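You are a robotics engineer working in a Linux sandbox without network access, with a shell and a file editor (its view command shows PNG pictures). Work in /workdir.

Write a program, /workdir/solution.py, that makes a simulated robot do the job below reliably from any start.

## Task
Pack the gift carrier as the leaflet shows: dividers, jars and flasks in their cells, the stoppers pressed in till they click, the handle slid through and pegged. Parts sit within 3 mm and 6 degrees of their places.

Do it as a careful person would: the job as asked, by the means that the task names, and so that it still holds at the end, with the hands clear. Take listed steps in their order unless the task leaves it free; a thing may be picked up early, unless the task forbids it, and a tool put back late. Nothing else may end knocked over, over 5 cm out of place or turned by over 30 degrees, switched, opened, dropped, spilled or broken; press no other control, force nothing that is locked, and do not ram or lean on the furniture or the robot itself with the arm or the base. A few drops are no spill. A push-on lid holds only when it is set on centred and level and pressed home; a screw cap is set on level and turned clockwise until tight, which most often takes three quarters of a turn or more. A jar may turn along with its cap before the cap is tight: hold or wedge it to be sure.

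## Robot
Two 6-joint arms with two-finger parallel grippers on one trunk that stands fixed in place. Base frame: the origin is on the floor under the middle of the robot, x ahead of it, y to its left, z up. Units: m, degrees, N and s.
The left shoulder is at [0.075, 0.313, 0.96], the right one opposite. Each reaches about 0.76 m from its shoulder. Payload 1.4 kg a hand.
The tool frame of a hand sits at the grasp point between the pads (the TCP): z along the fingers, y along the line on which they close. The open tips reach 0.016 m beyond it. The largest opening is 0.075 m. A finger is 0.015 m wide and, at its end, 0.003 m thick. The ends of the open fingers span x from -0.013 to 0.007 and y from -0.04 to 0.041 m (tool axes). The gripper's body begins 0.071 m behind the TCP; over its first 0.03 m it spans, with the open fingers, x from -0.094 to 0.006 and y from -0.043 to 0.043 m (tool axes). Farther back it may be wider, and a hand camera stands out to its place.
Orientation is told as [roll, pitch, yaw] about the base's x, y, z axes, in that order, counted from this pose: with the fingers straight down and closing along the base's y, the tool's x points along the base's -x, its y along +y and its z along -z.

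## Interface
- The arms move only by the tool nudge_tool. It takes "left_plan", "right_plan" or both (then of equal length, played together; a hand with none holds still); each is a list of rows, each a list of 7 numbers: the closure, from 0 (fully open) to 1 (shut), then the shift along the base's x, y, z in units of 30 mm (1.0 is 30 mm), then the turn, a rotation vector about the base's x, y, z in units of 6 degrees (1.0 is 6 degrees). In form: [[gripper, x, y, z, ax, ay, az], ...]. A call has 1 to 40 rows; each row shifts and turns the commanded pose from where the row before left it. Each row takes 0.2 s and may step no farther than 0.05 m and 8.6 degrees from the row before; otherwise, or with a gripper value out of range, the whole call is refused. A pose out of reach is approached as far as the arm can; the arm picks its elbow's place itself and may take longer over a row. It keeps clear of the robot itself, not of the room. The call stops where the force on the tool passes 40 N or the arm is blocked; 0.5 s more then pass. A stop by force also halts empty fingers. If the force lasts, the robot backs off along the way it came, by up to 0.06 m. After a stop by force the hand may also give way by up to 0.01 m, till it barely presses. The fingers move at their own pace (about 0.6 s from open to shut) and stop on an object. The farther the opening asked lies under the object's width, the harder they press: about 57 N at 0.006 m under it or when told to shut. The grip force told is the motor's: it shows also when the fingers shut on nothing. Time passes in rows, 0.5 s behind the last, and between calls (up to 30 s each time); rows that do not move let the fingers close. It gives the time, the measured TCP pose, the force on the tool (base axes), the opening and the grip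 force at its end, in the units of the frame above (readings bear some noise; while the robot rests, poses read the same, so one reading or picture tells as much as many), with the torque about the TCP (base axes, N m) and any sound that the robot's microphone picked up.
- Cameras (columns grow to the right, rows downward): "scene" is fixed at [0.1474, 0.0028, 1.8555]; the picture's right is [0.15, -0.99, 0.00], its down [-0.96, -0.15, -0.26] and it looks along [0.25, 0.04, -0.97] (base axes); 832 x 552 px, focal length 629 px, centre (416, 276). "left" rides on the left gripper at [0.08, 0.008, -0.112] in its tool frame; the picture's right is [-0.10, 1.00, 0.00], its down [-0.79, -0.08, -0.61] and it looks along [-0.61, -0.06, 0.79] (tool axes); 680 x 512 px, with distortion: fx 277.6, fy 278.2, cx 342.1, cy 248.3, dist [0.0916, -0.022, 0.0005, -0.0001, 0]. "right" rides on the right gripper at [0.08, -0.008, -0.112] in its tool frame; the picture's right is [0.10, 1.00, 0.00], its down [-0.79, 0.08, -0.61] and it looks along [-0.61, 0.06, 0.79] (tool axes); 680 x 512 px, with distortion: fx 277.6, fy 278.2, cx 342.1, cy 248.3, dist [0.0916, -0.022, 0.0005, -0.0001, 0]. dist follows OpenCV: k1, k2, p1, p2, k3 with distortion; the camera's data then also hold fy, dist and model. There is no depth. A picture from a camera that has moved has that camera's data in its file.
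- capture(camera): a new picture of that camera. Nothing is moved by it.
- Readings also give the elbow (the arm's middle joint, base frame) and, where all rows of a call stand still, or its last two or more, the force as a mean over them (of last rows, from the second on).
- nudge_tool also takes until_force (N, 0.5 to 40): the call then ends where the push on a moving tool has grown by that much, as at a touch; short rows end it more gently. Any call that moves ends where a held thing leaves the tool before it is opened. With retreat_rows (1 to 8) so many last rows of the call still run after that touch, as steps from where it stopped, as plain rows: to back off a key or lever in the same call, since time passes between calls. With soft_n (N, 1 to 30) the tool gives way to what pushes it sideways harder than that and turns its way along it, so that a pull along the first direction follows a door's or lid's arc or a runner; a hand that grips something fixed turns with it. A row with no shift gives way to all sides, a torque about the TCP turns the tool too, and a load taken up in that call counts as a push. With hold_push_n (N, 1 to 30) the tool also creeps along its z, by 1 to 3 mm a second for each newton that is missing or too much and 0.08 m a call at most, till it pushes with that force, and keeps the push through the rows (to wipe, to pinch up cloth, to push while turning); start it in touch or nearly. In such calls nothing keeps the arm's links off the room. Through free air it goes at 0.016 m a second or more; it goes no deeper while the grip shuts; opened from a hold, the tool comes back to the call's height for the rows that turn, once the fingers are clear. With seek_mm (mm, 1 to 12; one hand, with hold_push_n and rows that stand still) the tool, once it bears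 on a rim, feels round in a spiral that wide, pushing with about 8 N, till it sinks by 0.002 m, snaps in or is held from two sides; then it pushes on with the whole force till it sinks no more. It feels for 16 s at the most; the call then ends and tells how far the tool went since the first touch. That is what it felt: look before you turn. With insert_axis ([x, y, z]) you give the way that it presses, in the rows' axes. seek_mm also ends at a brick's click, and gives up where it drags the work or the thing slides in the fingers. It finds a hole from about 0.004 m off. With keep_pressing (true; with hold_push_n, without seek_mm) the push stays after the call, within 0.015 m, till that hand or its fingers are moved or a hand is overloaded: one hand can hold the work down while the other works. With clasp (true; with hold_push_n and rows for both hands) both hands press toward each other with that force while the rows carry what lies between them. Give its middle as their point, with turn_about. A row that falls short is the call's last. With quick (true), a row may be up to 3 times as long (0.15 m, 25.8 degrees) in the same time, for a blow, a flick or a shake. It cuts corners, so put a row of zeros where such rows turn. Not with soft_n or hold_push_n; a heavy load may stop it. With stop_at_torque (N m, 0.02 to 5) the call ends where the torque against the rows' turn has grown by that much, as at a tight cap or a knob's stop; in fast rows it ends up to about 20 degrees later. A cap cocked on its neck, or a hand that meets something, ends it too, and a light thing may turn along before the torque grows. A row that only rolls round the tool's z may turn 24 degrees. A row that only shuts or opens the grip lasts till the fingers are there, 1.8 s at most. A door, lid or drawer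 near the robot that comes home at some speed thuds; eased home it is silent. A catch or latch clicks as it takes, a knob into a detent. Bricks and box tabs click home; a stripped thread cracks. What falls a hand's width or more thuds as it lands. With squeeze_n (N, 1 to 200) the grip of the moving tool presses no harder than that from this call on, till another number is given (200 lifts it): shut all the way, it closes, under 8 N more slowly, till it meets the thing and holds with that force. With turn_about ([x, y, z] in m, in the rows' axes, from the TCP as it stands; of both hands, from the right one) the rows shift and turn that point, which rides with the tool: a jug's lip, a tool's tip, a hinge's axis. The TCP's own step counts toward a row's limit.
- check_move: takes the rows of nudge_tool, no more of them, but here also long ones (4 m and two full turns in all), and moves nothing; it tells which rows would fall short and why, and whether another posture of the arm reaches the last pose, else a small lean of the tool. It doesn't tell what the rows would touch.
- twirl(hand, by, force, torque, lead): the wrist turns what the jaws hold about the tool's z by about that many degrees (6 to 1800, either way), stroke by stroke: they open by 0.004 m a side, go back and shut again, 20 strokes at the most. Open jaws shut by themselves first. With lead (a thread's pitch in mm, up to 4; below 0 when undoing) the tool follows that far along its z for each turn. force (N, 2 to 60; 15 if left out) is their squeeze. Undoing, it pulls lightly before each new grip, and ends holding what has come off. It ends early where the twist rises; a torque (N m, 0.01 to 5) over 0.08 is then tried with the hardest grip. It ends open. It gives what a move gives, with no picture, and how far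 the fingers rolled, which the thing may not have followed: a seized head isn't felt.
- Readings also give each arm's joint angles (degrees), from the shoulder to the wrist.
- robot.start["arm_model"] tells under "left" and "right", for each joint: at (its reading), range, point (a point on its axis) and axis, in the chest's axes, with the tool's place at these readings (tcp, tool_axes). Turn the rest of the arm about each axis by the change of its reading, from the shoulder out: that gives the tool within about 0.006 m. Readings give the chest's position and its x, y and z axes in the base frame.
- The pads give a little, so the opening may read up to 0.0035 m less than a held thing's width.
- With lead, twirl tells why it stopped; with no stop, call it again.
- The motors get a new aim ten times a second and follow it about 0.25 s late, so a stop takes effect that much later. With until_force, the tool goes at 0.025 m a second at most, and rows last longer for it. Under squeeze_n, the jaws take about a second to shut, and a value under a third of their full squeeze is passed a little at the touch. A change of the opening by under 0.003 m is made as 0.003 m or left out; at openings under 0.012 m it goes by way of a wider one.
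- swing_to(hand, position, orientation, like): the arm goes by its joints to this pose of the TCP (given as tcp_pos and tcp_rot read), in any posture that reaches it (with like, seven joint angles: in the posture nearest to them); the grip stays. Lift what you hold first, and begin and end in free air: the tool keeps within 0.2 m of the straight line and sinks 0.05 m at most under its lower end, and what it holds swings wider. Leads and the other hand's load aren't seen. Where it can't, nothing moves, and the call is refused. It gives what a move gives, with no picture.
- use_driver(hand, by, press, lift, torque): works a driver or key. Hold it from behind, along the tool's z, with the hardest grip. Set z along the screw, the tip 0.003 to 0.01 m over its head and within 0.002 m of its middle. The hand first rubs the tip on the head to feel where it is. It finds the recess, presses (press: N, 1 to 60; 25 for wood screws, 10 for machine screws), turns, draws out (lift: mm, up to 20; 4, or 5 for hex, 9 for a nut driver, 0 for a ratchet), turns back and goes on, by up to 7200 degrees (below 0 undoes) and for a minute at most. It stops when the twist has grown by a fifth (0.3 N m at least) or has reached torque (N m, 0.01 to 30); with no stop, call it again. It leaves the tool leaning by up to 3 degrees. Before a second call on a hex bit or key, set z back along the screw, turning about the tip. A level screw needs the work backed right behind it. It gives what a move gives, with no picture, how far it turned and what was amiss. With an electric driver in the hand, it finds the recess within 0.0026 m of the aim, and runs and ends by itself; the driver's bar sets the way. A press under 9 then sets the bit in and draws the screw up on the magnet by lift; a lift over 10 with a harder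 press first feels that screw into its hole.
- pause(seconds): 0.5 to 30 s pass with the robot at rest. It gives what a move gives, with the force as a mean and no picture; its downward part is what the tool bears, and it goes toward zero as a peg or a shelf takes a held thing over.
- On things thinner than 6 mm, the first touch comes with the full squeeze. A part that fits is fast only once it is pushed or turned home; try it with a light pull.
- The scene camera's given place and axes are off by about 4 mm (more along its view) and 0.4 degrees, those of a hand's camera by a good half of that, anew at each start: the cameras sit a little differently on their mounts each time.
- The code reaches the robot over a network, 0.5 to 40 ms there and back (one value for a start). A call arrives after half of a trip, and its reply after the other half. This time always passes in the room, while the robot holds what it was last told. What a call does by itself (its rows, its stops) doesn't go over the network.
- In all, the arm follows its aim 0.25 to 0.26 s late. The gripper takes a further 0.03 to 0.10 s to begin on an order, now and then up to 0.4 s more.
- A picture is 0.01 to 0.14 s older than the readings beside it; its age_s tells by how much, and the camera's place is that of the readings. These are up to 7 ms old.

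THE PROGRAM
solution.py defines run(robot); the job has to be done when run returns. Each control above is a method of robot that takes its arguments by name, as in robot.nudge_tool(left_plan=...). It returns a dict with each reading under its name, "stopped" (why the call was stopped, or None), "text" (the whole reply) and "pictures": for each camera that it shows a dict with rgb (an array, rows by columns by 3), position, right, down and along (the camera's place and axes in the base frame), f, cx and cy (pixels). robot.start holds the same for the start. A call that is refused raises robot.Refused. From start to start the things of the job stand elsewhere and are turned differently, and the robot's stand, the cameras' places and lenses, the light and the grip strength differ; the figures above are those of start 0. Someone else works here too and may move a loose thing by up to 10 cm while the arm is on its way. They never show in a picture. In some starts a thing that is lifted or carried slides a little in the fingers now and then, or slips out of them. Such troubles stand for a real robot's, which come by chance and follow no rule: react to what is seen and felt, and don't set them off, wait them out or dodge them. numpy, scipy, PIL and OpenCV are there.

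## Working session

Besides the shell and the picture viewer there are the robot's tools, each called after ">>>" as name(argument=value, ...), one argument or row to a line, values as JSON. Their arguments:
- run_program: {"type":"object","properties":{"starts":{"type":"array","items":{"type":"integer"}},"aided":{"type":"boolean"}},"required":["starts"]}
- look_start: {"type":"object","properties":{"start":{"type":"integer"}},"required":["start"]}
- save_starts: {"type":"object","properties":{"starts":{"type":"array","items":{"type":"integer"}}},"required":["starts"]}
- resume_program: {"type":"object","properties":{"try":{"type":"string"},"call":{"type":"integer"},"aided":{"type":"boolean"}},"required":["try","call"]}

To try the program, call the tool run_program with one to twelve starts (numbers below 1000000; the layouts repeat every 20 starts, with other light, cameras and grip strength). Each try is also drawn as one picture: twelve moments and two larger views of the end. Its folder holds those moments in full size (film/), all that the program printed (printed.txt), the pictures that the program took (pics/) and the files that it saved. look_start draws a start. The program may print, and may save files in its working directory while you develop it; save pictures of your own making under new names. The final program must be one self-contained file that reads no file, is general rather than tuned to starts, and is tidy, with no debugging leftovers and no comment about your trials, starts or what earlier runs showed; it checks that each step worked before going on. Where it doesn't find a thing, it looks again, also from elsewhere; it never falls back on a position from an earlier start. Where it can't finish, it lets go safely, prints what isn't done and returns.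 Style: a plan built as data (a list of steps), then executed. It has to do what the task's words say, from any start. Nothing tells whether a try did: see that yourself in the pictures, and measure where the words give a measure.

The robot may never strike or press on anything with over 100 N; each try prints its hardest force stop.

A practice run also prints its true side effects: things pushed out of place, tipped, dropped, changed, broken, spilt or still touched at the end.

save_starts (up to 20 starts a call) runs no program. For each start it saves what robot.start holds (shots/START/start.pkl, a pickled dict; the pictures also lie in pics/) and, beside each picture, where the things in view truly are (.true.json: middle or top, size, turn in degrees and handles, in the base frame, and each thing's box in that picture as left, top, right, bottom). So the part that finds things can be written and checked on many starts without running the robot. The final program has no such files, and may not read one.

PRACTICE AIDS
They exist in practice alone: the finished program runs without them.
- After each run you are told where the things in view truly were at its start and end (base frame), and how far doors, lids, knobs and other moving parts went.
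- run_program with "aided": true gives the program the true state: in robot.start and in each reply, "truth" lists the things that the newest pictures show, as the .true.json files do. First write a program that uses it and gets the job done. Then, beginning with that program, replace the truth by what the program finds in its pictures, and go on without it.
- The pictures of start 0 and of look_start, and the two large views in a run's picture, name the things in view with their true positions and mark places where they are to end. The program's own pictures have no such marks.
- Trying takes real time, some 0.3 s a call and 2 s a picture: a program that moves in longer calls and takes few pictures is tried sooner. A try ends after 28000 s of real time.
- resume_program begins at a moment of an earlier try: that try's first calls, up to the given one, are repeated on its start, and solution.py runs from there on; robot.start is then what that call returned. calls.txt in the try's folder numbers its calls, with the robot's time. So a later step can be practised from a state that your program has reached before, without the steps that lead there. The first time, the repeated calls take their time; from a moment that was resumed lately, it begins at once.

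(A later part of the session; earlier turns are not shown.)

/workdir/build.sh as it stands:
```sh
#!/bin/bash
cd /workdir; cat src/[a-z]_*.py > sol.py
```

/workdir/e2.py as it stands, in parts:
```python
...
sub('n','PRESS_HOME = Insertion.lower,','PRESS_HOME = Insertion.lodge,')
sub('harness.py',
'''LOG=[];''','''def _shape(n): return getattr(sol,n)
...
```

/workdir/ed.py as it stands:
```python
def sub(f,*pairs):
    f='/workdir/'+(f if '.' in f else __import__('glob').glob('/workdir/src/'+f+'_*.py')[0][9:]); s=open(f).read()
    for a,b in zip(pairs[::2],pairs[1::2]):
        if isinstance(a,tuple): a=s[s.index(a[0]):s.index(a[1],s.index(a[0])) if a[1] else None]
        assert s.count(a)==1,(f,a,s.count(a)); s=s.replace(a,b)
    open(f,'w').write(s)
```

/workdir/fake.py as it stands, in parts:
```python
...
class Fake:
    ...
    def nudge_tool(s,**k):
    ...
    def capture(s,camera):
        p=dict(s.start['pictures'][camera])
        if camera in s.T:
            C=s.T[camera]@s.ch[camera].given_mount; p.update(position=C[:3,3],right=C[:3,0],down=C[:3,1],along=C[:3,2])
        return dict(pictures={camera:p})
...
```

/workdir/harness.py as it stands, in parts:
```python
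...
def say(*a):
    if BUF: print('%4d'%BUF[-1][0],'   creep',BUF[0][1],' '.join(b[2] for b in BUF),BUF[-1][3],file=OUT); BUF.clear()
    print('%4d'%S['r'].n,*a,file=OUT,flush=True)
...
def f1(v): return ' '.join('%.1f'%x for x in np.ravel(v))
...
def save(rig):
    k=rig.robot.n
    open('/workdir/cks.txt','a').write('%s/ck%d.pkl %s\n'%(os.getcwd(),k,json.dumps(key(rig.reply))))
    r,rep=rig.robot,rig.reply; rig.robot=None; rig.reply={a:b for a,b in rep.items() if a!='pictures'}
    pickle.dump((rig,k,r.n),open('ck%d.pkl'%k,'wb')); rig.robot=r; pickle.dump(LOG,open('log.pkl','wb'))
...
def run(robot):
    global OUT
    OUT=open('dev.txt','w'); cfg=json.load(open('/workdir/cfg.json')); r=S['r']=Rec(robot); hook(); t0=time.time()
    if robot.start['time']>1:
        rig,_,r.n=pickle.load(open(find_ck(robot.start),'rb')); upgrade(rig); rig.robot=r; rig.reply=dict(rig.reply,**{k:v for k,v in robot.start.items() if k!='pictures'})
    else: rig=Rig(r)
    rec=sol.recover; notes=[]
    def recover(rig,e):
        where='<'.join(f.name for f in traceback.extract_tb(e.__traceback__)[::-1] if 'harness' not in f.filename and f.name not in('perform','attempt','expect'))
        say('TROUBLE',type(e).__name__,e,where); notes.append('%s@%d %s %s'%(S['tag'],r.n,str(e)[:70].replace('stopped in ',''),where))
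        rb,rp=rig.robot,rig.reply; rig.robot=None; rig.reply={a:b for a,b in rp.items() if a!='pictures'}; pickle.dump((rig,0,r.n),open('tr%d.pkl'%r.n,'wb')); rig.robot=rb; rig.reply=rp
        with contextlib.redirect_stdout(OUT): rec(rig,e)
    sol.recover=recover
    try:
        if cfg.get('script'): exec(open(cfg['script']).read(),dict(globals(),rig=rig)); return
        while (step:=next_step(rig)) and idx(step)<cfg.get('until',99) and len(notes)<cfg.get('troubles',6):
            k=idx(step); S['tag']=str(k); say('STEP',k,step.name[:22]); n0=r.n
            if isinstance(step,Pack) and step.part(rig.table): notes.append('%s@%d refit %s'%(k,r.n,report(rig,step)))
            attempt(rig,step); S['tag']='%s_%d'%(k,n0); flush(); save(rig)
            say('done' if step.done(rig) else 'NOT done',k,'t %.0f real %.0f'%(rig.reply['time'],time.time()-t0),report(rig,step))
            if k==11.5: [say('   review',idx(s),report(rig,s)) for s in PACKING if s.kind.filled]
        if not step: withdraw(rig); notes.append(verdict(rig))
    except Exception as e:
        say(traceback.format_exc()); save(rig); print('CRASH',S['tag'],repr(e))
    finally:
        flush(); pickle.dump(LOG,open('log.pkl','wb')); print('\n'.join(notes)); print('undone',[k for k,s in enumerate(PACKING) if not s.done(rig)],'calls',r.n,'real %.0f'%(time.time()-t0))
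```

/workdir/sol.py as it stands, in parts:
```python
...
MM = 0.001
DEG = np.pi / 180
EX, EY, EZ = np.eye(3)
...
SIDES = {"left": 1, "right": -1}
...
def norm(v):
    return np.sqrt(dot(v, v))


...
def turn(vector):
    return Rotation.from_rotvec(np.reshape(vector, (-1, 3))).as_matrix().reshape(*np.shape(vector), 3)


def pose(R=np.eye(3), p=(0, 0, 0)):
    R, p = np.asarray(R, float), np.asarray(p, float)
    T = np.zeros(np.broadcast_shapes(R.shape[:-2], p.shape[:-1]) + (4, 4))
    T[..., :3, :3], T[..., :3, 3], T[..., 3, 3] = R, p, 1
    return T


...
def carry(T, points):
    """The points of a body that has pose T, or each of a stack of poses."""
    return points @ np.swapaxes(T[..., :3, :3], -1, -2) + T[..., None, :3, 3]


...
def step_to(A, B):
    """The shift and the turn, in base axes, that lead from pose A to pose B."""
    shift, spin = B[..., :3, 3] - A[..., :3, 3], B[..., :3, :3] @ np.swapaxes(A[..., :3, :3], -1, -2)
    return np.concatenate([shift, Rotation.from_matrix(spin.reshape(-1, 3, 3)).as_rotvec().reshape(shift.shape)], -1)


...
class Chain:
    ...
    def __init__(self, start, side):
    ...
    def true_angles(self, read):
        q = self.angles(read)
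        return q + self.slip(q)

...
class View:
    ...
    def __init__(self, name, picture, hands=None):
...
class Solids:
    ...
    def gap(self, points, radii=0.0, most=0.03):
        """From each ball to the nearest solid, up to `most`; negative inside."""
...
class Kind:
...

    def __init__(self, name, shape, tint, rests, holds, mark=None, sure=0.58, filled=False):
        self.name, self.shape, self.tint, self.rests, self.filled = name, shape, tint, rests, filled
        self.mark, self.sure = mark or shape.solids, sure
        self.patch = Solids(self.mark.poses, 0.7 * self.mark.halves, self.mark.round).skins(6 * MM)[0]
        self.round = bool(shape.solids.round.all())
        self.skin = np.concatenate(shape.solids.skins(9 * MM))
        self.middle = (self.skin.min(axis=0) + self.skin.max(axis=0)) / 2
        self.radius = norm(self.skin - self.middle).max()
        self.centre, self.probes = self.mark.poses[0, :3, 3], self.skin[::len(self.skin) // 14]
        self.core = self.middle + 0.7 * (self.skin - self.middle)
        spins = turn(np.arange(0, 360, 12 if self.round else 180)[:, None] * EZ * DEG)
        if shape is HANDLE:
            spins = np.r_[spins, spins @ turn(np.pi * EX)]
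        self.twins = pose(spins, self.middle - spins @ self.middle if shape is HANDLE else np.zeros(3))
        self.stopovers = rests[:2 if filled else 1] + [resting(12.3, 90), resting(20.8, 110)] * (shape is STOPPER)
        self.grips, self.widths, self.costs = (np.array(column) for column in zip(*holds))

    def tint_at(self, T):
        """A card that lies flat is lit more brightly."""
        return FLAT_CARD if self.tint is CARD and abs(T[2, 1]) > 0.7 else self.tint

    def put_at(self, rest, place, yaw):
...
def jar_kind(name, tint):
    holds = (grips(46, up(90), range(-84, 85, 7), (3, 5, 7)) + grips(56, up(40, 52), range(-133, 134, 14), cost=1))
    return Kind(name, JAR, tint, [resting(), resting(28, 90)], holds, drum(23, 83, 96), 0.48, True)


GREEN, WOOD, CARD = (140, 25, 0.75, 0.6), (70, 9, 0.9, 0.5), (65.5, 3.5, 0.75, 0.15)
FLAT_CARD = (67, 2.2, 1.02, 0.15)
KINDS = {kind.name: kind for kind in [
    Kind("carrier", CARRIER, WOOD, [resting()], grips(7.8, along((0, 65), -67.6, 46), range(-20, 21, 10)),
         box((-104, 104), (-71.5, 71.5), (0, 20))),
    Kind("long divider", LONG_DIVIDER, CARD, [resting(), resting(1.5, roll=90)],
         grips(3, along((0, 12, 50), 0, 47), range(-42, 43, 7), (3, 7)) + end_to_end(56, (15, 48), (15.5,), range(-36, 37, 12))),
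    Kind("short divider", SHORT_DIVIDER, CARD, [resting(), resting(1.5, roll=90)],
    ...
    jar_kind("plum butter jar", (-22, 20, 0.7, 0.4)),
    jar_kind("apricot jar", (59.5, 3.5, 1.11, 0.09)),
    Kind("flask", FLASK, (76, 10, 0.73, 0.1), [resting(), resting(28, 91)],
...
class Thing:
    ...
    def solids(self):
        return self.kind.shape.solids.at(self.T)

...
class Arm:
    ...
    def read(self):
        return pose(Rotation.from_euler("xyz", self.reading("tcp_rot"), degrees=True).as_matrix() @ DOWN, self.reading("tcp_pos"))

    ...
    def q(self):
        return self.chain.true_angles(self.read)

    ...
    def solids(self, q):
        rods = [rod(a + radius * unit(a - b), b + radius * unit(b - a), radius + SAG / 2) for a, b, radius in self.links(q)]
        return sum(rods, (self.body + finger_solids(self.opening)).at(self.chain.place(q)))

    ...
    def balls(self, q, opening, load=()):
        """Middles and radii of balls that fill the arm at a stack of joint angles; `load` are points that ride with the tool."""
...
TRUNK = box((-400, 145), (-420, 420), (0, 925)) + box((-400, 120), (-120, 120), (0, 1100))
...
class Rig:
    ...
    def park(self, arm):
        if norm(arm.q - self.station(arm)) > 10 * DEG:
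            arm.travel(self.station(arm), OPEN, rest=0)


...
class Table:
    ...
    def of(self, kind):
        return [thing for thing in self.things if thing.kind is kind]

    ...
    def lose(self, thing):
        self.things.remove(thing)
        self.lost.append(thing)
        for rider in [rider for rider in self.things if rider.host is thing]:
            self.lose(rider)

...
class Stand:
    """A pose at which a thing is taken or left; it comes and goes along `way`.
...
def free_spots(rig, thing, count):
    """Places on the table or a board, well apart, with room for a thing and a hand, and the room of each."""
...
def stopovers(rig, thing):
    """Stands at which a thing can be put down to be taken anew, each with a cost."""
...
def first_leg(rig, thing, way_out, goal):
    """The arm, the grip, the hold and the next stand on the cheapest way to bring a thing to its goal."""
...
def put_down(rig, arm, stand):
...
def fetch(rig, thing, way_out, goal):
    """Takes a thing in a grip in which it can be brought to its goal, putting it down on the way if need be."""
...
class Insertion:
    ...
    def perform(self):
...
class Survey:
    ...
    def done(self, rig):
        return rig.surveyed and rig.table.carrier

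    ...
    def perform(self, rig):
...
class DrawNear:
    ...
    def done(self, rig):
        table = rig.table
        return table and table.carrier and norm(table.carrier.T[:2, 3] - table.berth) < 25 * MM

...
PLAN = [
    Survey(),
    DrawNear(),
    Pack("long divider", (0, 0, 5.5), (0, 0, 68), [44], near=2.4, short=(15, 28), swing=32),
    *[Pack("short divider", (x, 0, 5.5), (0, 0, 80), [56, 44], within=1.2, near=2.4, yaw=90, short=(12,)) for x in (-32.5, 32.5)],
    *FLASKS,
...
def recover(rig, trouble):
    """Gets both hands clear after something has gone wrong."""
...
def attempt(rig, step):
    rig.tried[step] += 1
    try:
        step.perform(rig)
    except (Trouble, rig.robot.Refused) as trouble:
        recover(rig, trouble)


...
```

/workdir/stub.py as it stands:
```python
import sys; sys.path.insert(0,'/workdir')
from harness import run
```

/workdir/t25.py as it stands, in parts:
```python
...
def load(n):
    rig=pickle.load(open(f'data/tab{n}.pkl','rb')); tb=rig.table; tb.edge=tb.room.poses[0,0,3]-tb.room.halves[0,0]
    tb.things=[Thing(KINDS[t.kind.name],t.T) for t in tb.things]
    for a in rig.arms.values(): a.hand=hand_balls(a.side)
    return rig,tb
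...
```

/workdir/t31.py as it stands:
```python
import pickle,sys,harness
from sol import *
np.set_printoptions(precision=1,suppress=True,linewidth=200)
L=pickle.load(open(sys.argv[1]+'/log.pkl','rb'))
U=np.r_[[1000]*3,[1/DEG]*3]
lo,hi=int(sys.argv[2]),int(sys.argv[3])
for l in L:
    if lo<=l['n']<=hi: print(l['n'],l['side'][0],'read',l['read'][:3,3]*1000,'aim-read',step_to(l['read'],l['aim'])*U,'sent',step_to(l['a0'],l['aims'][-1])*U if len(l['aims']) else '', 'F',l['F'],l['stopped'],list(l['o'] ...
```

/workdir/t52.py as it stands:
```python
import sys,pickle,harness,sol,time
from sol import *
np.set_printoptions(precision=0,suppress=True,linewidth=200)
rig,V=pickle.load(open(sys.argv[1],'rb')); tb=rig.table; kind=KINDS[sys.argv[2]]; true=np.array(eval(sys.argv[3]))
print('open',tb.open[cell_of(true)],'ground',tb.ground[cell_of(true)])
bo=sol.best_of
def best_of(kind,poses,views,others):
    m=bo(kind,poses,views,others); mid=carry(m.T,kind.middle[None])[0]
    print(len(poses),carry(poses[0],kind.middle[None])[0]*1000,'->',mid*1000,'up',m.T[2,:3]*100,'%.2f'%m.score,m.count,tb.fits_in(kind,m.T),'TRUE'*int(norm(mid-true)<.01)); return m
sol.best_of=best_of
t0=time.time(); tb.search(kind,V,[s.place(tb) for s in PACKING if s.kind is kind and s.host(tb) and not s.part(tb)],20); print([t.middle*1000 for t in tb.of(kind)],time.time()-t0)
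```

```bash
cd /workdir && python - <<'E'
from ed import sub
sub('e','''    def __init__(self, name, shape, tint, rests, holds, mark=None, sure=0.58, filled=False):
        self.name, self.shape, self.tint, self.rests, self.filled = name, shape, tint, rests, filled
''','''    def __init__(self, name, shape, tint, rests, holds, mark=None, sure=0.58, filled=False):
        self.name, self.shape, self.tint, self.rests, self.filled = name, shape, tint, rests, filled
''',
'''        """A card that lies flat is lit more brightly."""
        return FLAT_CARD if self.tint is CARD and abs(T[2, 1]) > 0.7 else self.tint
''','''        """Some colours look different once the thing has fallen over."""
        return FALLEN_TINTS.get(self.tint, self.tint) if abs(T[2, 2]) < 0.7 else self.tint
''',
'''GREEN, WOOD, CARD = (140, 25, 0.75, 0.6), (70, 9, 0.9, 0.5), (65.5, 3.5, 0.75, 0.15)
FLAT_CARD = (67, 2.2, 1.02, 0.15)
''','''GREEN, WOOD, CARD, APRICOT = (140, 25, 0.75, 0.6), (70, 9, 0.9, 0.5), (65.5, 3.5, 0.75, 0.15), (59.5, 3.5, 1.11, 0.09)
FALLEN_TINTS = {CARD: (67, 2.2, 1.02, 0.15), APRICOT: (62, 4.5, 0.98, 0.16)}
''','''jar_kind("apricot jar", (59.5, 3.5, 1.11, 0.09))''','''jar_kind("apricot jar", APRICOT)''')
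sub('harness.py','''        if cfg.get('script'): exec(open(cfg['script']).read(),dict(globals(),rig=rig)); return
''','''        if cfg.get('script'):
            exec(open(cfg['script']).read(),dict(globals(),rig=rig,cfg=cfg)); save(rig); say('done script')
            if not cfg.get('then'): return
''')
E
./build.sh; OMP_NUM_THREADS=1 python t52.py runs/036_start51/tour801.pkl "apricot jar" "[0.56,-0.002,0.788]" 2>&1 | tail -4
cat > s2.py <<'E'
# lays parts down gently on their sides, to practise finding and picking them there
import sol
for st in PLAN[:2]:
    while not st.done(rig): attempt(rig,st)
tb=rig.table; rng=np.random.default_rng(int(abs(rig.reply['left_tcp_pos'][0])*1e5))
def lay_card(kind):
    t=min(tb.of(kind),key=lambda t:t.T[0,3]+(t.T[2,2]<.9))
    spots=list(free_spots(rig,t,8)); rng.shuffle(order:=np.arange(len(spots)))
    for k in order:
        for yaw in rng.uniform(0,360,4):
            T=pose(turn(EZ*yaw*DEG),spots[k][0]+EZ*.002)@pose(turn(EX*14*DEG)); st=Stand(T,35*MM*EZ,(9,))
            if tb.fittings.gap(carry(T,kind.skin)+EZ*.003).min()<.001 or tb.solids(t).gap(carry(T,kind.skin)).min()<.025: continue
            try: first_leg(rig,t,40*MM*EZ,st)
            except NoWay: continue
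            arm=fetch(rig,t,40*MM*EZ,st)
            with contextlib.suppress(Lost): put_down(rig,arm,st)
            rig.park(arm); return t
def lay_vessel(kind):
    t=max(tb.of(kind),key=lambda t:t.T[2,2]+rng.uniform()*.01)
    if t.T[2,2]<.9: return t
    sts=[s for s,_ in stopovers(rig,t) if abs(s.T[2,2])<.5]
    for k in rng.permutation(len(sts))[:12]:
        try:
            if first_leg(rig,t,40*MM*EZ,sts[k])[3] is not sts[k]: continue
        except NoWay: continue
        arm=fetch(rig,t,40*MM*EZ,sts[k])
        with contextlib.suppress(Lost): put_down(rig,arm,sts[k])
        rig.park(arm); return t
laid=[]
for name in cfg['lay']:
    try: t=(lay_card if 'divider' in name else lay_vessel)(KINDS[name]); laid+=[t]*bool(t); say('laid',name,t and f1(t.middle*1000))
    except Trouble as e: say('lay failed',name,e); sol.recover(rig,e)
for t in laid:
    if t in tb.things: tb.lose(t)
rig.surveyed=False
E
echo '{"troubles":3,"script":"/workdir/s2.py","then":1,"until":3,"lay":["apricot jar","ajvar jar","flask","short divider"]}' > cfg.json
```

```text
open True ground 0.76
1 [ 340. -125.  814.] -> [ 335. -129.  814.] up [  3.   8. 100.] 0.00 0 True 
13 [594. -27. 808.] -> [553.  -1. 786.] up [-100.    0.    7.] 0.56 1624 True TRUE
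[array([553.,  -1., 787.])] 1.4787929058074951
```

>>> run_program(
  starts=[62,63,64,68],
  aided=true,
)

```text
start 62: the program ran to its end; ended at 624 s after 357 calls; force stops 0; side effects: none; picture: runs/037_start62/film.png
truly, at the start (base frame, m): gift carrier middle [0.406, 0.036, 0.846], turned -66.0 degrees; long card divider middle [0.554, -0.296, 0.798], turned -96.0 degrees; carrier handle middle [0.405, -0.279, 0.787], turned -96.0 degrees; small ajvar jar middle [0.411, 0.211, 0.818], turned 5.0 degrees; brandy flask middle [0.551, 0.53, 0.787], turned -178.0 degrees; small plum butter jar middle [0.418, 0.408, 0.818], turned -90.0 degrees; brandy flask middle [0.516, 0.356, 0.827], turned 144.0 degrees; small apricot jar middle [0.406, 0.321, 0.818], turned 0.0 degrees; brandy flask middle [0.507, 0.209, 0.827], turned 99.0 degrees; short card divider middle [0.505, -0.29, 0.798], turned -96.0 degrees; handle peg middle [0.319, -0.388, 0.777], turned 177.0 degrees; short card divider middle [0.457, -0.285, 0.798], turned -96.0 degrees; handle peg middle [0.475, -0.38, 0.777], turned 53.0 degrees; flask stopper middle [0.36, 0.421, 0.784], turned 15.0 degrees; flask stopper middle [0.284, 0.369, 0.772], turned 70.0 degrees; flask stopper middle [0.482, 0.425, 0.783], turned -141.0 degrees
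truly, at the end (base frame, m): gift carrier middle [0.368, 0.005, 0.846], turned -89.0 degrees; long card divider middle [0.368, 0.005, 0.794], turned -90.0 degrees; carrier handle middle [0.405, -0.279, 0.787], turned -96.0 degrees; small ajvar jar middle [0.377, -0.488, 0.788], turned -150.0 degrees; brandy flask middle [0.551, 0.53, 0.787], turned -178.0 degrees; small plum butter jar middle [0.418, 0.408, 0.818], turned -90.0 degrees; brandy flask middle [0.516, 0.356, 0.827], turned 144.0 degrees; small apricot jar middle [0.538, 0.0, 0.788], turned -180.0 degrees; short card divider middle [0.369, 0.037, 0.794], turned -179.0 degrees; handle peg middle [0.316, -0.388, 0.777], turned 177.0 degrees; short card divider middle [0.42, -0.478, 0.796], turned -141.0 degrees; handle peg middle [0.476, -0.378, 0.777], turned 53.0 degrees; flask stopper middle [0.36, 0.421, 0.784], turned 15.0 degrees; flask stopper middle [0.284, 0.369, 0.772], turned 70.0 degrees; flask stopper middle [0.482, 0.425, 0.783], turned -141.0 degrees; preserves board middle [0.433, 0.32, 0.771], turned -90.0 degrees
@165 the short divider cannot be set down as it lies in the hand hover<put_down<lay_card<<module>
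0@202 the short divider is not where it was best_fit<locate<put_down<set_aside
2@356 no short divider is in sight next_part
undone [2, 3, 4, 5, 6, 7, 8, 9, 10, 11, 12, 13, 14] calls 357 real 691

start 63: the program ran to its end; ended at 735 s after 401 calls; force stops 0; side effects: none; picture: runs/037_start63/film.png
truly, at the start (base frame, m): gift carrier middle [0.345, 0.007, 0.846], turned -72.0 degrees; long card divider middle [0.494, -0.303, 0.798], turned -95.0 degrees; carrier handle middle [0.323, -0.315, 0.787], turned 85.0 degrees; small ajvar jar middle [0.398, 0.225, 0.818], turned -179.0 degrees; brandy flask middle [0.531, 0.479, 0.822], turned 94.0 degrees; small plum butter jar middle [0.368, 0.408, 0.818], turned -90.0 degrees; brandy flask middle [0.443, 0.375, 0.827], turned -16.0 degrees; small apricot jar middle [0.368, 0.32, 0.818], turned -90.0 degrees; brandy flask middle [0.468, 0.232, 0.827], turned -90.0 degrees; short card divider middle [0.444, -0.299, 0.798], turned -95.0 degrees; handle peg middle [0.45, -0.408, 0.777], turned -111.0 degrees; short card divider middle [0.397, -0.294, 0.798], turned -95.0 degrees; handle peg middle [0.392, -0.392, 0.777], turned -51.0 degrees; flask stopper middle [0.307, 0.406, 0.784], turned 166.0 degrees; flask stopper middle [0.25, 0.327, 0.783], turned -143.0 degrees; flask stopper middle [0.239, 0.206, 0.773], turned 99.0 degrees
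truly, at the end (base frame, m): gift carrier middle [0.365, -0.001, 0.846], turned -88.0 degrees; long card divider middle [0.365, -0.001, 0.794], turned -88.0 degrees; carrier handle middle [0.323, -0.315, 0.787], turned 85.0 degrees; small ajvar jar middle [0.337, 0.226, 0.798], turned 149.0 degrees; brandy flask middle [0.531, 0.479, 0.822], turned 94.0 degrees; small plum butter jar middle [0.368, 0.408, 0.818], turned -90.0 degrees; brandy flask middle [0.443, 0.375, 0.827], turned -16.0 degrees; small apricot jar middle [0.502, -0.01, 0.788], turned -1.0 degrees; brandy flask middle [0.39, -0.488, 0.787], turned -28.0 degrees; short card divider middle [0.444, -0.299, 0.798], turned -95.0 degrees; handle peg middle [0.45, -0.41, 0.777], turned -111.0 degrees; short card divider middle [0.223, -0.016, 0.761], turned -84.0 degrees; handle peg middle [0.39, -0.39, 0.777], turned -51.0 degrees; flask stopper middle [0.307, 0.406, 0.784], turned 166.0 degrees; flask stopper middle [0.25, 0.327, 0.783], turned -143.0 degrees; flask stopper middle [0.239, 0.206, 0.773], turned 99.0 degrees
1@284 the fingers missed the short divider pick<take<fetch
1@341 the right hand is held up creep<pick<take<fetch
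1@398 the right hand is held up creep<pick<take<fetch
undone [1, 2, 3, 4, 5, 6, 7, 8, 9, 10, 11, 12, 13, 14] calls 401 real 720

start 64: the program ran to its end; ended at 546 s after 313 calls; force stops 0; side effects: none; picture: runs/037_start64/film.png
truly, at the start (base frame, m): gift carrier middle [0.443, 0.048, 0.846], turned -118.0 degrees; long card divider middle [0.551, -0.27, 0.798], turned -91.0 degrees; carrier handle middle [0.401, -0.267, 0.787], turned -91.0 degrees; small ajvar jar middle [0.436, 0.238, 0.818], turned 12.0 degrees; brandy flask middle [0.51, 0.419, 0.827], turned -89.0 degrees; small plum butter jar middle [0.416, 0.446, 0.818], turned -58.0 degrees; brandy flask middle [0.512, 0.331, 0.827], turned -89.0 degrees; small apricot jar middle [0.412, 0.329, 0.818], turned -89.0 degrees; brandy flask middle [0.515, 0.243, 0.827], turned -89.0 degrees; short card divider middle [0.501, -0.269, 0.798], turned -91.0 degrees; handle peg middle [0.369, -0.313, 0.777], turned 179.0 degrees; short card divider middle [0.453, -0.268, 0.798], turned -91.0 degrees; handle peg middle [0.374, -0.454, 0.767], turned -89.0 degrees; flask stopper middle [0.294, 0.422, 0.783], turned -157.0 degrees; flask stopper middle [0.302, 0.376, 0.784], turned 0.0 degrees; flask stopper middle [0.297, 0.24, 0.783], turned -113.0 degrees
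truly, at the end (base frame, m): gift carrier middle [0.366, 0.017, 0.846], turned -92.0 degrees; long card divider middle [0.366, 0.017, 0.794], turned -92.0 degrees; carrier handle middle [0.401, -0.267, 0.787], turned -91.0 degrees; small ajvar jar middle [0.359, 0.561, 0.788], turned -120.0 degrees; brandy flask middle [0.419, 0.264, 0.797], turned 89.0 degrees; small plum butter jar middle [0.416, 0.446, 0.818], turned -58.0 degrees; brandy flask middle [0.512, 0.331, 0.827], turned -89.0 degrees; small apricot jar middle [0.412, 0.348, 0.798], turned 120.0 degrees; brandy flask middle [0.515, 0.243, 0.827], turned -89.0 degrees; short card divider middle [0.368, 0.049, 0.794], turned 178.0 degrees; handle peg middle [0.367, -0.313, 0.777], turned 179.0 degrees; short card divider middle [0.611, -0.217, 0.768], turned 120.0 degrees; handle peg middle [0.374, -0.454, 0.767], turned -89.0 degrees; flask stopper middle [0.294, 0.422, 0.783], turned -157.0 degrees; flask stopper middle [0.302, 0.376, 0.784], turned 0.0 degrees; flask stopper middle [0.297, 0.24, 0.783], turned -113.0 degrees
2@312 no way to handle the short divider first_leg<take<fetch
2@313 no way to handle the short divider first_leg<take<fetch
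2@313 no way to handle the short divider first_leg<take<fetch
undone [2, 3, 4, 5, 6, 7, 8, 9, 10, 11, 12, 13, 14] calls 313 real 577

start 68: the program ran to its end; ended at 552 s after 328 calls; force stops 0; side effects: none; picture: runs/037_start68/film.png
truly, at the start (base frame, m): gift carrier middle [0.465, 0.037, 0.846], turned -116.0 degrees; long card divider middle [0.603, -0.276, 0.798], turned -95.0 degrees; carrier handle middle [0.453, -0.262, 0.787], turned -95.0 degrees; small ajvar jar middle [0.474, 0.244, 0.818], turned 162.0 degrees; brandy flask middle [0.552, 0.408, 0.827], turned 159.0 degrees; small plum butter jar middle [0.468, 0.408, 0.818], turned -90.0 degrees; brandy flask middle [0.568, 0.32, 0.827], turned -90.0 degrees; small apricot jar middle [0.468, 0.32, 0.818], turned -90.0 degrees; brandy flask middle [0.568, 0.232, 0.827], turned -90.0 degrees; short card divider middle [0.553, -0.271, 0.798], turned -95.0 degrees; handle peg middle [0.377, -0.348, 0.777], turned -15.0 degrees; short card divider middle [0.505, -0.267, 0.798], turned -95.0 degrees; handle peg middle [0.552, -0.367, 0.777], turned -146.0 degrees; flask stopper middle [0.34, 0.26, 0.773], turned 114.0 degrees; flask stopper middle [0.381, 0.463, 0.773], turned 140.0 degrees; flask stopper middle [0.349, 0.362, 0.783], turned -114.0 degrees
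truly, at the end (base frame, m): gift carrier middle [0.404, 0.025, 0.846], turned -91.0 degrees; long card divider middle [0.404, 0.025, 0.794], turned -92.0 degrees; carrier handle middle [0.455, -0.263, 0.787], turned -95.0 degrees; small ajvar jar middle [0.361, -0.51, 0.788], turned -70.0 degrees; brandy flask middle [0.552, 0.408, 0.827], turned 159.0 degrees; small plum butter jar middle [0.468, 0.408, 0.818], turned -90.0 degrees; brandy flask middle [0.53, 0.547, 0.787], turned 31.0 degrees; small apricot jar middle [0.585, 0.093, 0.788], turned 180.0 degrees; brandy flask middle [0.568, 0.232, 0.827], turned -90.0 degrees; short card divider middle [0.404, -0.008, 0.794], turned 178.0 degrees; handle peg middle [0.376, -0.347, 0.777], turned -14.0 degrees; short card divider middle [0.405, 0.057, 0.794], turned 179.0 degrees; handle peg middle [0.551, -0.369, 0.777], turned -146.0 degrees; flask stopper middle [0.34, 0.26, 0.773], turned 114.0 degrees; flask stopper middle [0.381, 0.463, 0.773], turned 140.0 degrees; flask stopper middle [0.349, 0.362, 0.783], turned -114.0 degrees
@163 the short divider cannot be set down as it lies in the hand hover<put_down<lay_card<<module>
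0@216 the way leads out of reach line<fetch
undone [3, 4, 5, 6, 7, 8, 9, 10, 11, 12, 13, 14] calls 328 real 629
```

```bash
cd /workdir && cat > t57.py <<'E'
"""what the search finds in each saved tour, beside the truth in dev.txt"""
import sys,pickle,harness,sol,glob,time
from sol import *
np.set_printoptions(precision=0,suppress=True,linewidth=200)
for f in sys.argv[1:]:
    rig,V=pickle.load(open(f,'rb')); tb=rig.table; lost={t.kind for t in tb.lost}; rig.tour=lambda:V; n=len(tb.things); t0=time.time(); PLAN[0].perform(rig)
    print(f,'%.0fs'%(time.time()-t0),[(t.kind.name[:7],*(t.middle*1000).round().astype(int).tolist()) for t in tb.things if t.kind in lost and abs(t.T[2,2])<.98],'LOST',[t.kind.name for t in tb.lost])
E
for s in 62 63 64 68; do OMP_NUM_THREADS=1 python t57.py $(ls runs/037_start$s/tour*.pkl | head -2); done; awk '$1>=272 && $1<=400' runs/037_start63/dev.txt | grep "divider\|creep\|TROUB\|send" | cut -c1-200
```

```text
runs/037_start62/tour193.pkl 1s [('flask', 545, 531, 787)] LOST ['apricot jar', 'ajvar jar', 'flask']
runs/037_start62/tour252.pkl 40s [('flask', 544, 531, 787), ('apricot', 532, 0, 788), ('flask', 461, 577, 789)] LOST ['ajvar jar', 'short divider']
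runs/037_start63/tour226.pkl 10s [('flask', 523, 487, 821), ('short d', 215, -10, 761), ('ajvar j', 328, 232, 798), ('apricot', 496, -3, 787), ('flask', 385, -484, 787)] LOST []
runs/037_start63/tour336.pkl 3s [] LOST []
runs/037_start64/tour222.pkl 28s [('short d', 611, -219, 768), ('ajvar j', 360, 560, 788), ('apricot', 648, -19, 785), ('flask', 420, 263, 799)] LOST []
runs/037_start68/tour191.pkl 1s [] LOST ['apricot jar', 'ajvar jar', 'flask']
 273    fit short divider rr 0.67 n269 d 0.1 0.6 2.1 0.5 -0.9 0.2 err -1.3 -0.5 2.5 tilt 90/90
 281    creep r 1.2/2 1.7/1 2.0/-0 0.2/-0 0.5/0 0.4/-0 0.7/3 0.1/6 lead -0.0 2.1 -5.6 F -0.3 -0.9 3.3
 284 TROUBLE Lost the fingers missed the short divider pick<take<fetch
 336    fit short divider rrrrrrlr 0.68 n885 d 0.1 0.0 0.3 0.1 -0.2 0.1 err 2.2 -0.7 0.7 tilt 0/0
 336    fit short divider lrrlsrrl 0.78 n1008 d 0.7 -0.2 -1.8 0.0 -0.8 -0.2 err -0.3 -0.5 1.0 tilt 91/90
 336 STEP 1 the short divider at -
 336  pick short divider right at 439.8 -292.8 798.2 up 1.00 grip -37.9 0.0 50.0 lean -7 tilt 7 cost 0.3 play 7.5
 340    fit short divider rr 0.71 n236 d -0.4 1.4 -0.3 0.2 1.6 0.4 err 1.7 0.8 0.4 tilt 1/0
 341    creep r 3.1/9 lead 0.2 2.8 -4.0 F -5.6 0.2 -0.2
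 341 TROUBLE Blocked the right hand is held up creep<pick<take<fetch
 393    fit short divider rrrrrrlr 0.71 n946 d -0.3 -1.6 0.2 -0.2 -0.1 -0.5 err 1.9 -1.0 0.4 tilt 1/0
 393    fit short divider rrrsllrr 0.71 n1008 d -0.1 -0.1 -0.6 -0.1 -0.2 -0.0 err 0.0 -0.8 0.2 tilt 91/90
 393 STEP 1 the short divider at -
 393  pick short divider right at 216.2 -9.8 760.9 up -0.02 grip -25.8 -15.7 28.0 lean -90 tilt 36 cost 1.9 play 7.5
 397    fit short divider rr 0.73 n272 d 0.6 -0.7 2.1 -0.1 1.5 -0.0 err 0.6 -1.5 2.2 tilt 89/90
 398    creep r 1.3/8 lead -0.3 2.6 -3.5 F -2.4 -3.3 0.9
 398 TROUBLE Blocked the right hand is held up creep<pick<take<fetch
```

```bash
cd /workdir && python t31.py runs/037_start63 274 284 | cut -c1-170; python t31.py runs/037_start63 336 342 | cut -c1-170;  python t31.py runs/037_start63 394 399 | cut -c1-170; ls runs/037_start63/pics | tail -30 | grep png | tr '\n' ' '; cat rec.py
```

```text
274 r read [227.  -79.4 821.6] aim-read [-1.2  1.2 -1.1  0.6 -0.2 -0.3] sent [ -1.3   5.4 -10.2   0.5  -0.9   0.2] F [-1.0, -1.6, 1.7] None []
275 r read [224.6 -75.8 811.4] aim-read [-0.1  2.4 -0.4  0.6 -0.4 -0.5] sent [-1.3  4.8 -9.6  0.2 -0.  -0.1] F [-1.0, -2.1, 1.7] None []
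276 r read [223.9 -68.7 804.2] aim-read [ 0.5  0.2 -1.3  0.2 -0.3 -0.7] sent [-0.1  4.9 -8.   0.1 -0.1 -0.1] F [0.3, 0.1, 2.6] None []
277 r read [224.2 -66.7 796. ] aim-read [ 0.3  0.5 -0.9  0.2 -0.4 -0.8] sent [ 0.1  2.3 -7.8 -0.  -0.  -0.1] F [0.2, -0.6, 2.5] None []
278 r read [224.2 -63.8 790.2] aim-read [-0.1  0.4 -1.4  0.2 -0.3 -0.9] sent [-0.3  2.8 -6.3 -0.  -0.  -0.1] F [-1.0, -1.1, 2.1] None []
279 r read [223.3 -62.  784.7] aim-read [ 0.4  0.5 -0.6  0.  -0.3 -0.7] sent [-0.5  1.9 -4.8 -0.  -0.  -0.1] F [-0.1, -1.3, 1.9] None []
280 r read [223.7 -61.3 784.9] aim-read [-0.   1.5 -4.2 -0.3 -0.3 -0.5] sent [-0.   1.8 -3.3 -0.1 -0.  -0. ] F [0.1, -0.3, 1.8] None []
281 r read [223.6 -61.3 784.9] aim-read [-0.3  3.2 -8.6 -0.4 -0.3 -0.5] sent [-0.3  1.7 -4.4 -0.1  0.   0. ] F [-0.3, -0.9, 3.3] None []
282 r read [225.5 -63.6 790.9] aim-read [-1.9  2.3 -6.  -0.1  0.1  0.4] sent [ 0.3 -3.2  8.6  0.4  0.3  0.5] F [-0.8, 0.7, -3.6] None []
283 r read [223.5 -65.5 791.8] aim-read [ 0.1  4.2 -6.9  0.2 -0.1  0.2] sent  F [0.0, 1.5, -2.1] None []
284 r read [223.5 -65.5 791.8] aim-read [ 0.1  4.2 -6.9  0.2 -0.1  0.2] sent  F [0.3, 0.8, -2.1] None []
337 r read [ 485.3 -349.4  895.1] aim-read [ 0.4  3.8 -4.9  0.2 -0.4  0.3] sent [ 212.9  120.6 -146.    -3.1    2.5   83.7] F [-3.6, 0.1, -1.5] None []
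339 r read [ 438.6 -348.1  879.9] aim-read [ 0.8  3.7 -4.7  0.1 -0.9  0.1] sent [-46.4   1.2 -15.1  -0.    0.1  -0. ] F [5.7, -0.1, 1.1] None []
341 r read [ 440.6 -346.4  870. ] aim-read [ 0.5  4.8 -8.1  0.1 -0.1  0.3] sent [  1.8   2.7 -13.2   0.2   1.6   0.4] F [-5.6, 0.2, -0.2] None []
342 r read [ 441.5 -349.4  875. ] aim-read [-0.9  3.  -5.   0.   0.1  0.2] sent [-0.5 -4.8  8.1 -0.1  0.1 -0.3] F [-1.3, -0.1, -1.2] None []
394 r read [274.2 -48.  870.5] aim-read [ 1.4  4.9 -6.4 -0.3 -0.7 -0.1] sent [   2.8  423.  -172.2   21.7  -19.7   93.3] F [-0.4, 0.2, 0.2] None []
396 r read [225.1 -75.3 831.1] aim-read [-0.5  4.2 -6.9 -0.1 -0.6 -0.7] sent [-51.  -28.  -39.8  -0.    0.1   0. ] F [4.7, 0.6, -0.5] None []
398 r read [226.2 -69.3 822.6] aim-read [-0.4  5.2 -6.7  0.2  0.  -0.5] sent [ 1.2  7.1 -8.4 -0.1  1.5  0. ] F [-2.4, -3.3, 0.9] None []
399 r read [229.4 -71.7 828.3] aim-read [-3.2  2.4 -5.7 -0.   0.2  0.6] sent [ 0.4 -5.2  6.7 -0.2 -0.   0.5] F [0.0, 0.9, -3.3] None []
413_right.png 415_right.png 417_right.png 419_right.png 421_right.png 423_right.png 425_right.png 427_right.png 429_right.png 432_right.png 434_right.png 436_right.png 437_scene.png 439_right.png 441_right.png """development only: counts and logs the calls"""
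import pickle,time,numpy as np
class Rec:
    def __init__(s,robot,n=0): s.robot=robot; s.start=robot.start; s.Refused=robot.Refused; s.n=n; s.log=[]; s.truth=robot.start.get('truth')
    def __getattr__(s,k):
        if k.startswith('__'): raise AttributeError(k)
        f=getattr(s.robot,k)
        def g(**a):
            r=f(**a); s.n+=1
            if r.get('truth'): s.truth=r['truth']
            s.log.append((k,a,{x:y for x,y in r.items() if x!='pictures'})); return r
        return g
```

```bash
cd /workdir && cat > t58.py <<'E'
import pickle,sys,harness
from sol import *
L=pickle.load(open(sys.argv[1]+'/log.pkl','rb'))
for side in SIDES:
    print(side,' '.join('%d:%.0f%s'%(l['n'],(l['aim']-l['read'])[2,3]*1000,'h'*bool(l['held'])) for l in L if l['side']==side and int(sys.argv[2])<=l['n']<=int(sys.argv[3]) and len(l['aims']) and norm((l['aims'][-1]-l['a0'])[:3,3])>.04))
E
python t58.py runs/037_start63 0 400; awk '$1>=140 && $1<=272' runs/037_start63/dev.txt | grep "pick\|laid\|send\|done" | cut -c1-150
```

```text
left 1:2 3:2 5:3 7:2 9:1 11:3 13:0 15:-1 17:-2 21:2 23:-0 25:-1 52:-1 54:1 66:2 69:0 71:3 83:7h 91:3 95:2 96:2 98:4 110:5h 118:4 120:2 122:2 178:2 180:-2 182:2 184:3 186:2 188:2 190:1 192:0 196:4 198:1 200:2 242:-0 269:2 288:2 290:2 292:4 294:3 296:2 298:1 300:-0 302:-1 306:5 308:-0 310:2 345:2 347:5 349:3 351:3 353:2 355:2 357:2 359:1 361:3 363:4 365:2 367:2
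right 2:1 27:1 29:2 31:2 33:2 35:2 37:0 39:-1 41:-1 45:4 47:-2 49:-1 123:-1 125:4 136:14h 138:3h 146:3 148:0 150:1 151:-0 153:2 164:4h 165:0h 173:0 175:1 177:-0 202:1 204:3 206:3 208:1 210:2 212:1 214:1 216:-2 218:2 220:3 222:-2 224:1 227:-2 229:2 240:1h 241:-1h 266:3 270:0 272:1 286:-5 287:-8 312:-6 314:-6 316:-6 318:-6 320:-5 322:-7 324:-6 326:-8 328:-9 330:-4 332:-7 334:-7 337:-5 339:-5 344:-6 369:-7 371:-7 373:-6 375:-7 377:-6 379:-8 381:-8 383:-7 385:-6 387:-4 389:-8 391:-7 394:-6 396:-7
 150 laid flask 384.3 -482.8 788.4
 150  pick short divider right at 391.8 -288.3 798.0 up 1.00 grip -39.3 0.0 49.7 lean -35 tilt 35 cost 1.2 play 7.5
 177 laid short divider 236.2 -12.6 789.2
 177 done script
 226 done -2 t 411 real 428 
 226  pick long divider right at 488.9 -297.2 798.4 up 1.00 grip -49.5 0.0 50.0 lean -0 tilt 1 cost 0.4 play 7.5
 269 done 0 t 478 real 501 mine 0.4 -0.9 0.3 | true -0.0 0.0 0.5 tilt 0
 269  pick short divider right at 215.4 -10.1 761.1 up 0.02 grip -48.8 -16.6 28.0 lean -90 tilt 24 cost 2.0 play 7.5
```

```bash
cd /workdir && cat > solution.py <<'E'
def run(robot):
    print(robot.start['text'][:900])
    for z in (-3.3,-4.4,-3):
        r=robot.nudge_tool(right_plan=[[0.05,0,0.06,z/30,0,0,0]]); print('----',r['stopped'],'|',[l for l in r['text'].split('\n') if not l.startswith(('left_','chest','right_j','right_el','right_tor'))])
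    r=robot.nudge_tool(right_plan=[[1,0,0,0,0,0,0]]*3,squeeze_n=6); print('----',r['stopped'],[l for l in r['text'].split('\n') if not l.startswith(('left_','chest','right_j','right_el','right_tor'))])
    r=robot.nudge_tool(right_plan=[[1,0,0,0.3,0,0,0]]*4); print('----',r['stopped'],[l for l in r['text'].split('\n') if not l.startswith(('left_','chest','right_j','right_el','right_tor'))])
    robot.capture(camera='right')
E
sed -n 278,285p runs/037_start63/calls.txt
```

```text
278 488.0 s nudge_tool
279 488.9 s nudge_tool
280 489.9 s nudge_tool
281 490.8 s nudge_tool
282 491.8 s nudge_tool
283 496.9 s nudge_tool
284 498.2 s nudge_tool
285 499.2 s nudge_tool
```

>>> resume_program(
  try="037_start63",
  call=279,
)

```text
start 63: the program ran to its end; ended at 498 s after 6 calls; force stops 0; side effects: none; picture: runs/038_start63/film.png
truly, at the start (base frame, m): gift carrier middle [0.345, 0.007, 0.846], turned -72.0 degrees; long card divider middle [0.494, -0.303, 0.798], turned -95.0 degrees; carrier handle middle [0.323, -0.315, 0.787], turned 85.0 degrees; small ajvar jar middle [0.398, 0.225, 0.818], turned -179.0 degrees; brandy flask middle [0.531, 0.479, 0.822], turned 94.0 degrees; small plum butter jar middle [0.368, 0.408, 0.818], turned -90.0 degrees; brandy flask middle [0.443, 0.375, 0.827], turned -16.0 degrees; small apricot jar middle [0.368, 0.32, 0.818], turned -90.0 degrees; brandy flask middle [0.468, 0.232, 0.827], turned -90.0 degrees; short card divider middle [0.444, -0.299, 0.798], turned -95.0 degrees; handle peg middle [0.45, -0.408, 0.777], turned -111.0 degrees; short card divider middle [0.397, -0.294, 0.798], turned -95.0 degrees; handle peg middle [0.392, -0.392, 0.777], turned -51.0 degrees; flask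 stopper middle [0.307, 0.406, 0.784], turned 166.0 degrees; flask stopper middle [0.25, 0.327, 0.783], turned -143.0 degrees; flask stopper middle [0.239, 0.206, 0.773], turned 99.0 degrees
truly, at the end (base frame, m): gift carrier middle [0.365, -0.001, 0.846], turned -88.0 degrees; long card divider middle [0.365, -0.001, 0.794], turned -88.0 degrees; carrier handle middle [0.323, -0.315, 0.787], turned 85.0 degrees; small ajvar jar middle [0.337, 0.226, 0.798], turned 149.0 degrees; brandy flask middle [0.531, 0.479, 0.822], turned 94.0 degrees; small plum butter jar middle [0.368, 0.408, 0.818], turned -90.0 degrees; brandy flask middle [0.443, 0.375, 0.827], turned -16.0 degrees; small apricot jar middle [0.502, -0.01, 0.788], turned -1.0 degrees; brandy flask middle [0.39, -0.488, 0.787], turned -28.0 degrees; short card divider middle [0.444, -0.299, 0.798], turned -95.0 degrees; handle peg middle [0.45, -0.41, 0.777], turned -111.0 degrees; short card divider middle [0.223, -0.016, 0.761], turned -84.0 degrees; handle peg middle [0.39, -0.39, 0.777], turned -51.0 degrees; flask stopper middle [0.307, 0.406, 0.784], turned 166.0 degrees; flask stopper middle [0.25, 0.327, 0.783], turned -143.0 degrees; flask stopper middle [0.239, 0.206, 0.773], turned 99.0 degrees
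662, 0.4676, 1.0337]
left_tcp_rot: [0.3, -10.4, -2.1]
left_ft_force: [0.0, -0.6, -0.7]
left_torque: [-0.03, -0.09, 0.07]
left_opening: 0.0749
left_finger_force: 0.1
left_joint angles: [-37.2, -0.4, 0.0, 91.6, 80.4, 83.7, -38.7]
left_elbow: [0.0752, 0.3108, 1.2241]
right_tcp_pos: [0.2234, -0.0619, 0.7847]
right_tcp_rot: [1.5, -26.2, 95.0]
right_ft_force: [0.2, -1.6, 2.0]
right_torque: [-0.04, 0.06, 0.06]
right_opening: 0.0708
right_finger_force: 0.1
right_joint angles: [50.2, 13.4, 0.0, 140.4, 8.0, 70.7, -42.0]
right_elbow: [0.1121, -0.238, 1.217]
right joints allow a turn about the tool's z of: [50.0, 0.0]
chest position: [0.0001, -0.0001, 0.96]
chest axes: [[1.0, 0.0, 0.0], [0.0, 1.0, 0.0], [0.0, 0.0, 1.0]]
---- None | ['time: 489.7', 'right_tcp_pos: [0.2239, -0.0612, 0.7849]', 'right_tcp_rot: [1.4, -26.4, 94.9]', 'right_ft_force: [1.1, 0.1, 1.2]', 'right_opening: 0.0708', 'right_finger_force: 0.1', "right hand out of reach, approached as far as the arm can: row 1 (row 1: the arm would meet the robot's body; short by 0.004 m and 0.0 degrees)", "right joints allow a turn about the tool's z of: [50.0, 0.0]"]
---- None | ['time: 490.6', 'right_tcp_pos: [0.2238, -0.0612, 0.7848]', 'right_tcp_rot: [1.4, -26.4, 94.9]', 'right_ft_force: [0.6, 0.0, 2.3]', 'right_opening: 0.0708', 'right_finger_force: 0.1', "right hand out of reach, approached as far as the arm can: row 1 (row 1: the arm would meet the robot's body; short by 0.004 m and 0.0 degrees)", "right joints allow a turn about the tool's z of: [50.0, 0.0]"]
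---- None | ['time: 491.4', 'right_tcp_pos: [0.2238, -0.0612, 0.7848]', 'right_tcp_rot: [1.4, -26.4, 94.9]', 'right_ft_force: [1.4, -0.3, 2.2]', 'right_opening: 0.0708', 'right_finger_force: 0.1', "right hand out of reach, approached as far as the arm can: row 1 (row 1: the arm would meet the robot's body; short by 0.004 m and 0.0 degrees)", "right joints allow a turn about the tool's z of: [50.0, 0.0]"]
---- None ['time: 496.7', 'right_tcp_pos: [0.2242, -0.0612, 0.784]', 'right_tcp_rot: [1.3, -26.1, 94.8]', 'right_ft_force: [-1.3, -0.6, 2.6]', 'right_mean force: [-1.12, -1.47, 1.39]', 'right_opening: 0.0', 'right_finger_force: 35.7', "right joints allow a turn about the tool's z of: [50.0, -20.0]"]
---- None ['time: 498.0', 'right_tcp_pos: [0.2264, -0.0583, 0.82]', 'right_tcp_rot: [0.7, -26.6, 95.2]', 'right_ft_force: [0.6, -0.4, -4.4]', 'right_opening: 0.0', 'right_finger_force: 36.3', "right joints allow a turn about the tool's z of: [170.0, -70.0]"]
```

```bash
cd /workdir && cp stub.py solution.py && cat > t59.py <<'E'
import pickle,sys,harness,glob
from sol import *
np.set_printoptions(precision=1,suppress=True,linewidth=200)
for d in sorted(glob.glob('runs/029*')+glob.glob('runs/035*')):
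    L=pickle.load(open(d+'/log.pkl','rb')); o=d[5:]
    for side in SIDES:
        r=np.array([step_to(l['read'],l['aim'])*np.repeat([1000,1/DEG],3) for l in L if l['side']==side and not l['held'] and not l['stopped'] and len(l['aims']) and norm((l['aims'][-1]-l['a0'])[:3,3])>.08])
        o+=' %s %s sd %s'%(side[0],np.abs(r[-12:].mean(axis=0)-r[:12].mean(axis=0)).reshape(2,3).max(axis=1),r.std(axis=0).reshape(2,3).max(axis=1))
    print(o)
rig,k,n=pickle.load(open('runs/037_start63/tr284.pkl','rb')); a=rig.arms['right']
L=pickle.load(open('runs/037_start63/log.pkl','rb')); l=[l for l in L if l['n']==279][0]; q=a.chain.true_angles(l['aim'])
P,r=a.balls(q[None],.07); g=TRUNK.gap(P,r,most=1)[0]; i=np.argsort(g)[:6]; print(q/DEG,g[i]*1000,i,P[0,i]*1000,r[i]*1000)
E
python t59.py; grep -h "robot's body" runs/0*/dev.txt | cut -c1-60; grep -l "robot's body" runs/0*/dev.txt
```

```text
029_start20 l [0.8 0.2] sd [2.2 0.7] r [2.  0.4] sd [2.3 0.7]
029_start34 l [1.3 0.3] sd [2.1 0.6] r [2.7 0.4] sd [2.4 0.6]
029_start35 l [4.  0.7] sd [2.7 0.8] r [2.1 0.4] sd [2.  0.6]
029_start37 l [3.1 0.4] sd [2.1 0.7] r [1.6 0.1] sd [2.3 0.7]
029_start43 l [2.2 0.3] sd [1.8 0.5] r [4.2 0.5] sd [2.3 0.7]
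029_start44 l [4.3 0.6] sd [2.7 0.7] r [2.6 0.4] sd [2.4 0.6]
029_start47 l [3.9 0.5] sd [2.4 0.6] r [1.8 0.5] sd [2.4 0.7]
029_start61 l [1.  0.1] sd [1.6 0.5] r [0.9 0.2] sd [1.7 0.6]
035_start42 l [3.2 0.3] sd [2.2 0.7] r [2.9 0.4] sd [2.2 0.7]
035_start45 l [2.1 0.5] sd [1.9 0.6] r [2.7 0.7] sd [2.5 0.7]
035_start46 l [1.  0.3] sd [1.8 0.6] r [1.9 0.5] sd [1.8 0.8]
035_start48 l [3.7 0.8] sd [2.2 0.7] r [2.9 0.6] sd [2.3 0.7]
035_start49 l [4.8 0.7] sd [2.9 0.7] r [3.  0.6] sd [2.6 0.6]
035_start50 l [3.9 0.3] sd [2.5 0.5] r [3.2 0.4] sd [2.5 0.5]
035_start51 l [0.4 0.2] sd [1.7 0.5] r [6.7 0.7] sd [3.  0.8]
035_start52 l [3.9 0.6] sd [2.2 0.6] r [2.6 0.6] sd [2.1 0.6]
[ 50.3 -75.6 126.9  21.3  17.5 -41.7] [ 3.6  6.3 10.1 12.  12.3 13.9] [168 167  50  51  45  52] [[ 173.5 -146.3 1086.9]
 [ 156.3 -166.8 1119.3]
 [ 169.7  -21.7  867.1]
 [ 171.4  -37.8  859.8]
 [ 170.7  -19.9  856.9]
 [ 173.   -54.   852.4]] [56.  56.  14.7 14.4 13.4 14.1]
 298    send l -> out of reach ["left hand out of reach, app
 860    send r -> out of reach ["right hand out of reach, ap
 934    send r -> out of reach ["right hand out of reach, ap
runs/025_start10/dev.txt
runs/025_start12/dev.txt
runs/035_start52/dev.txt
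```

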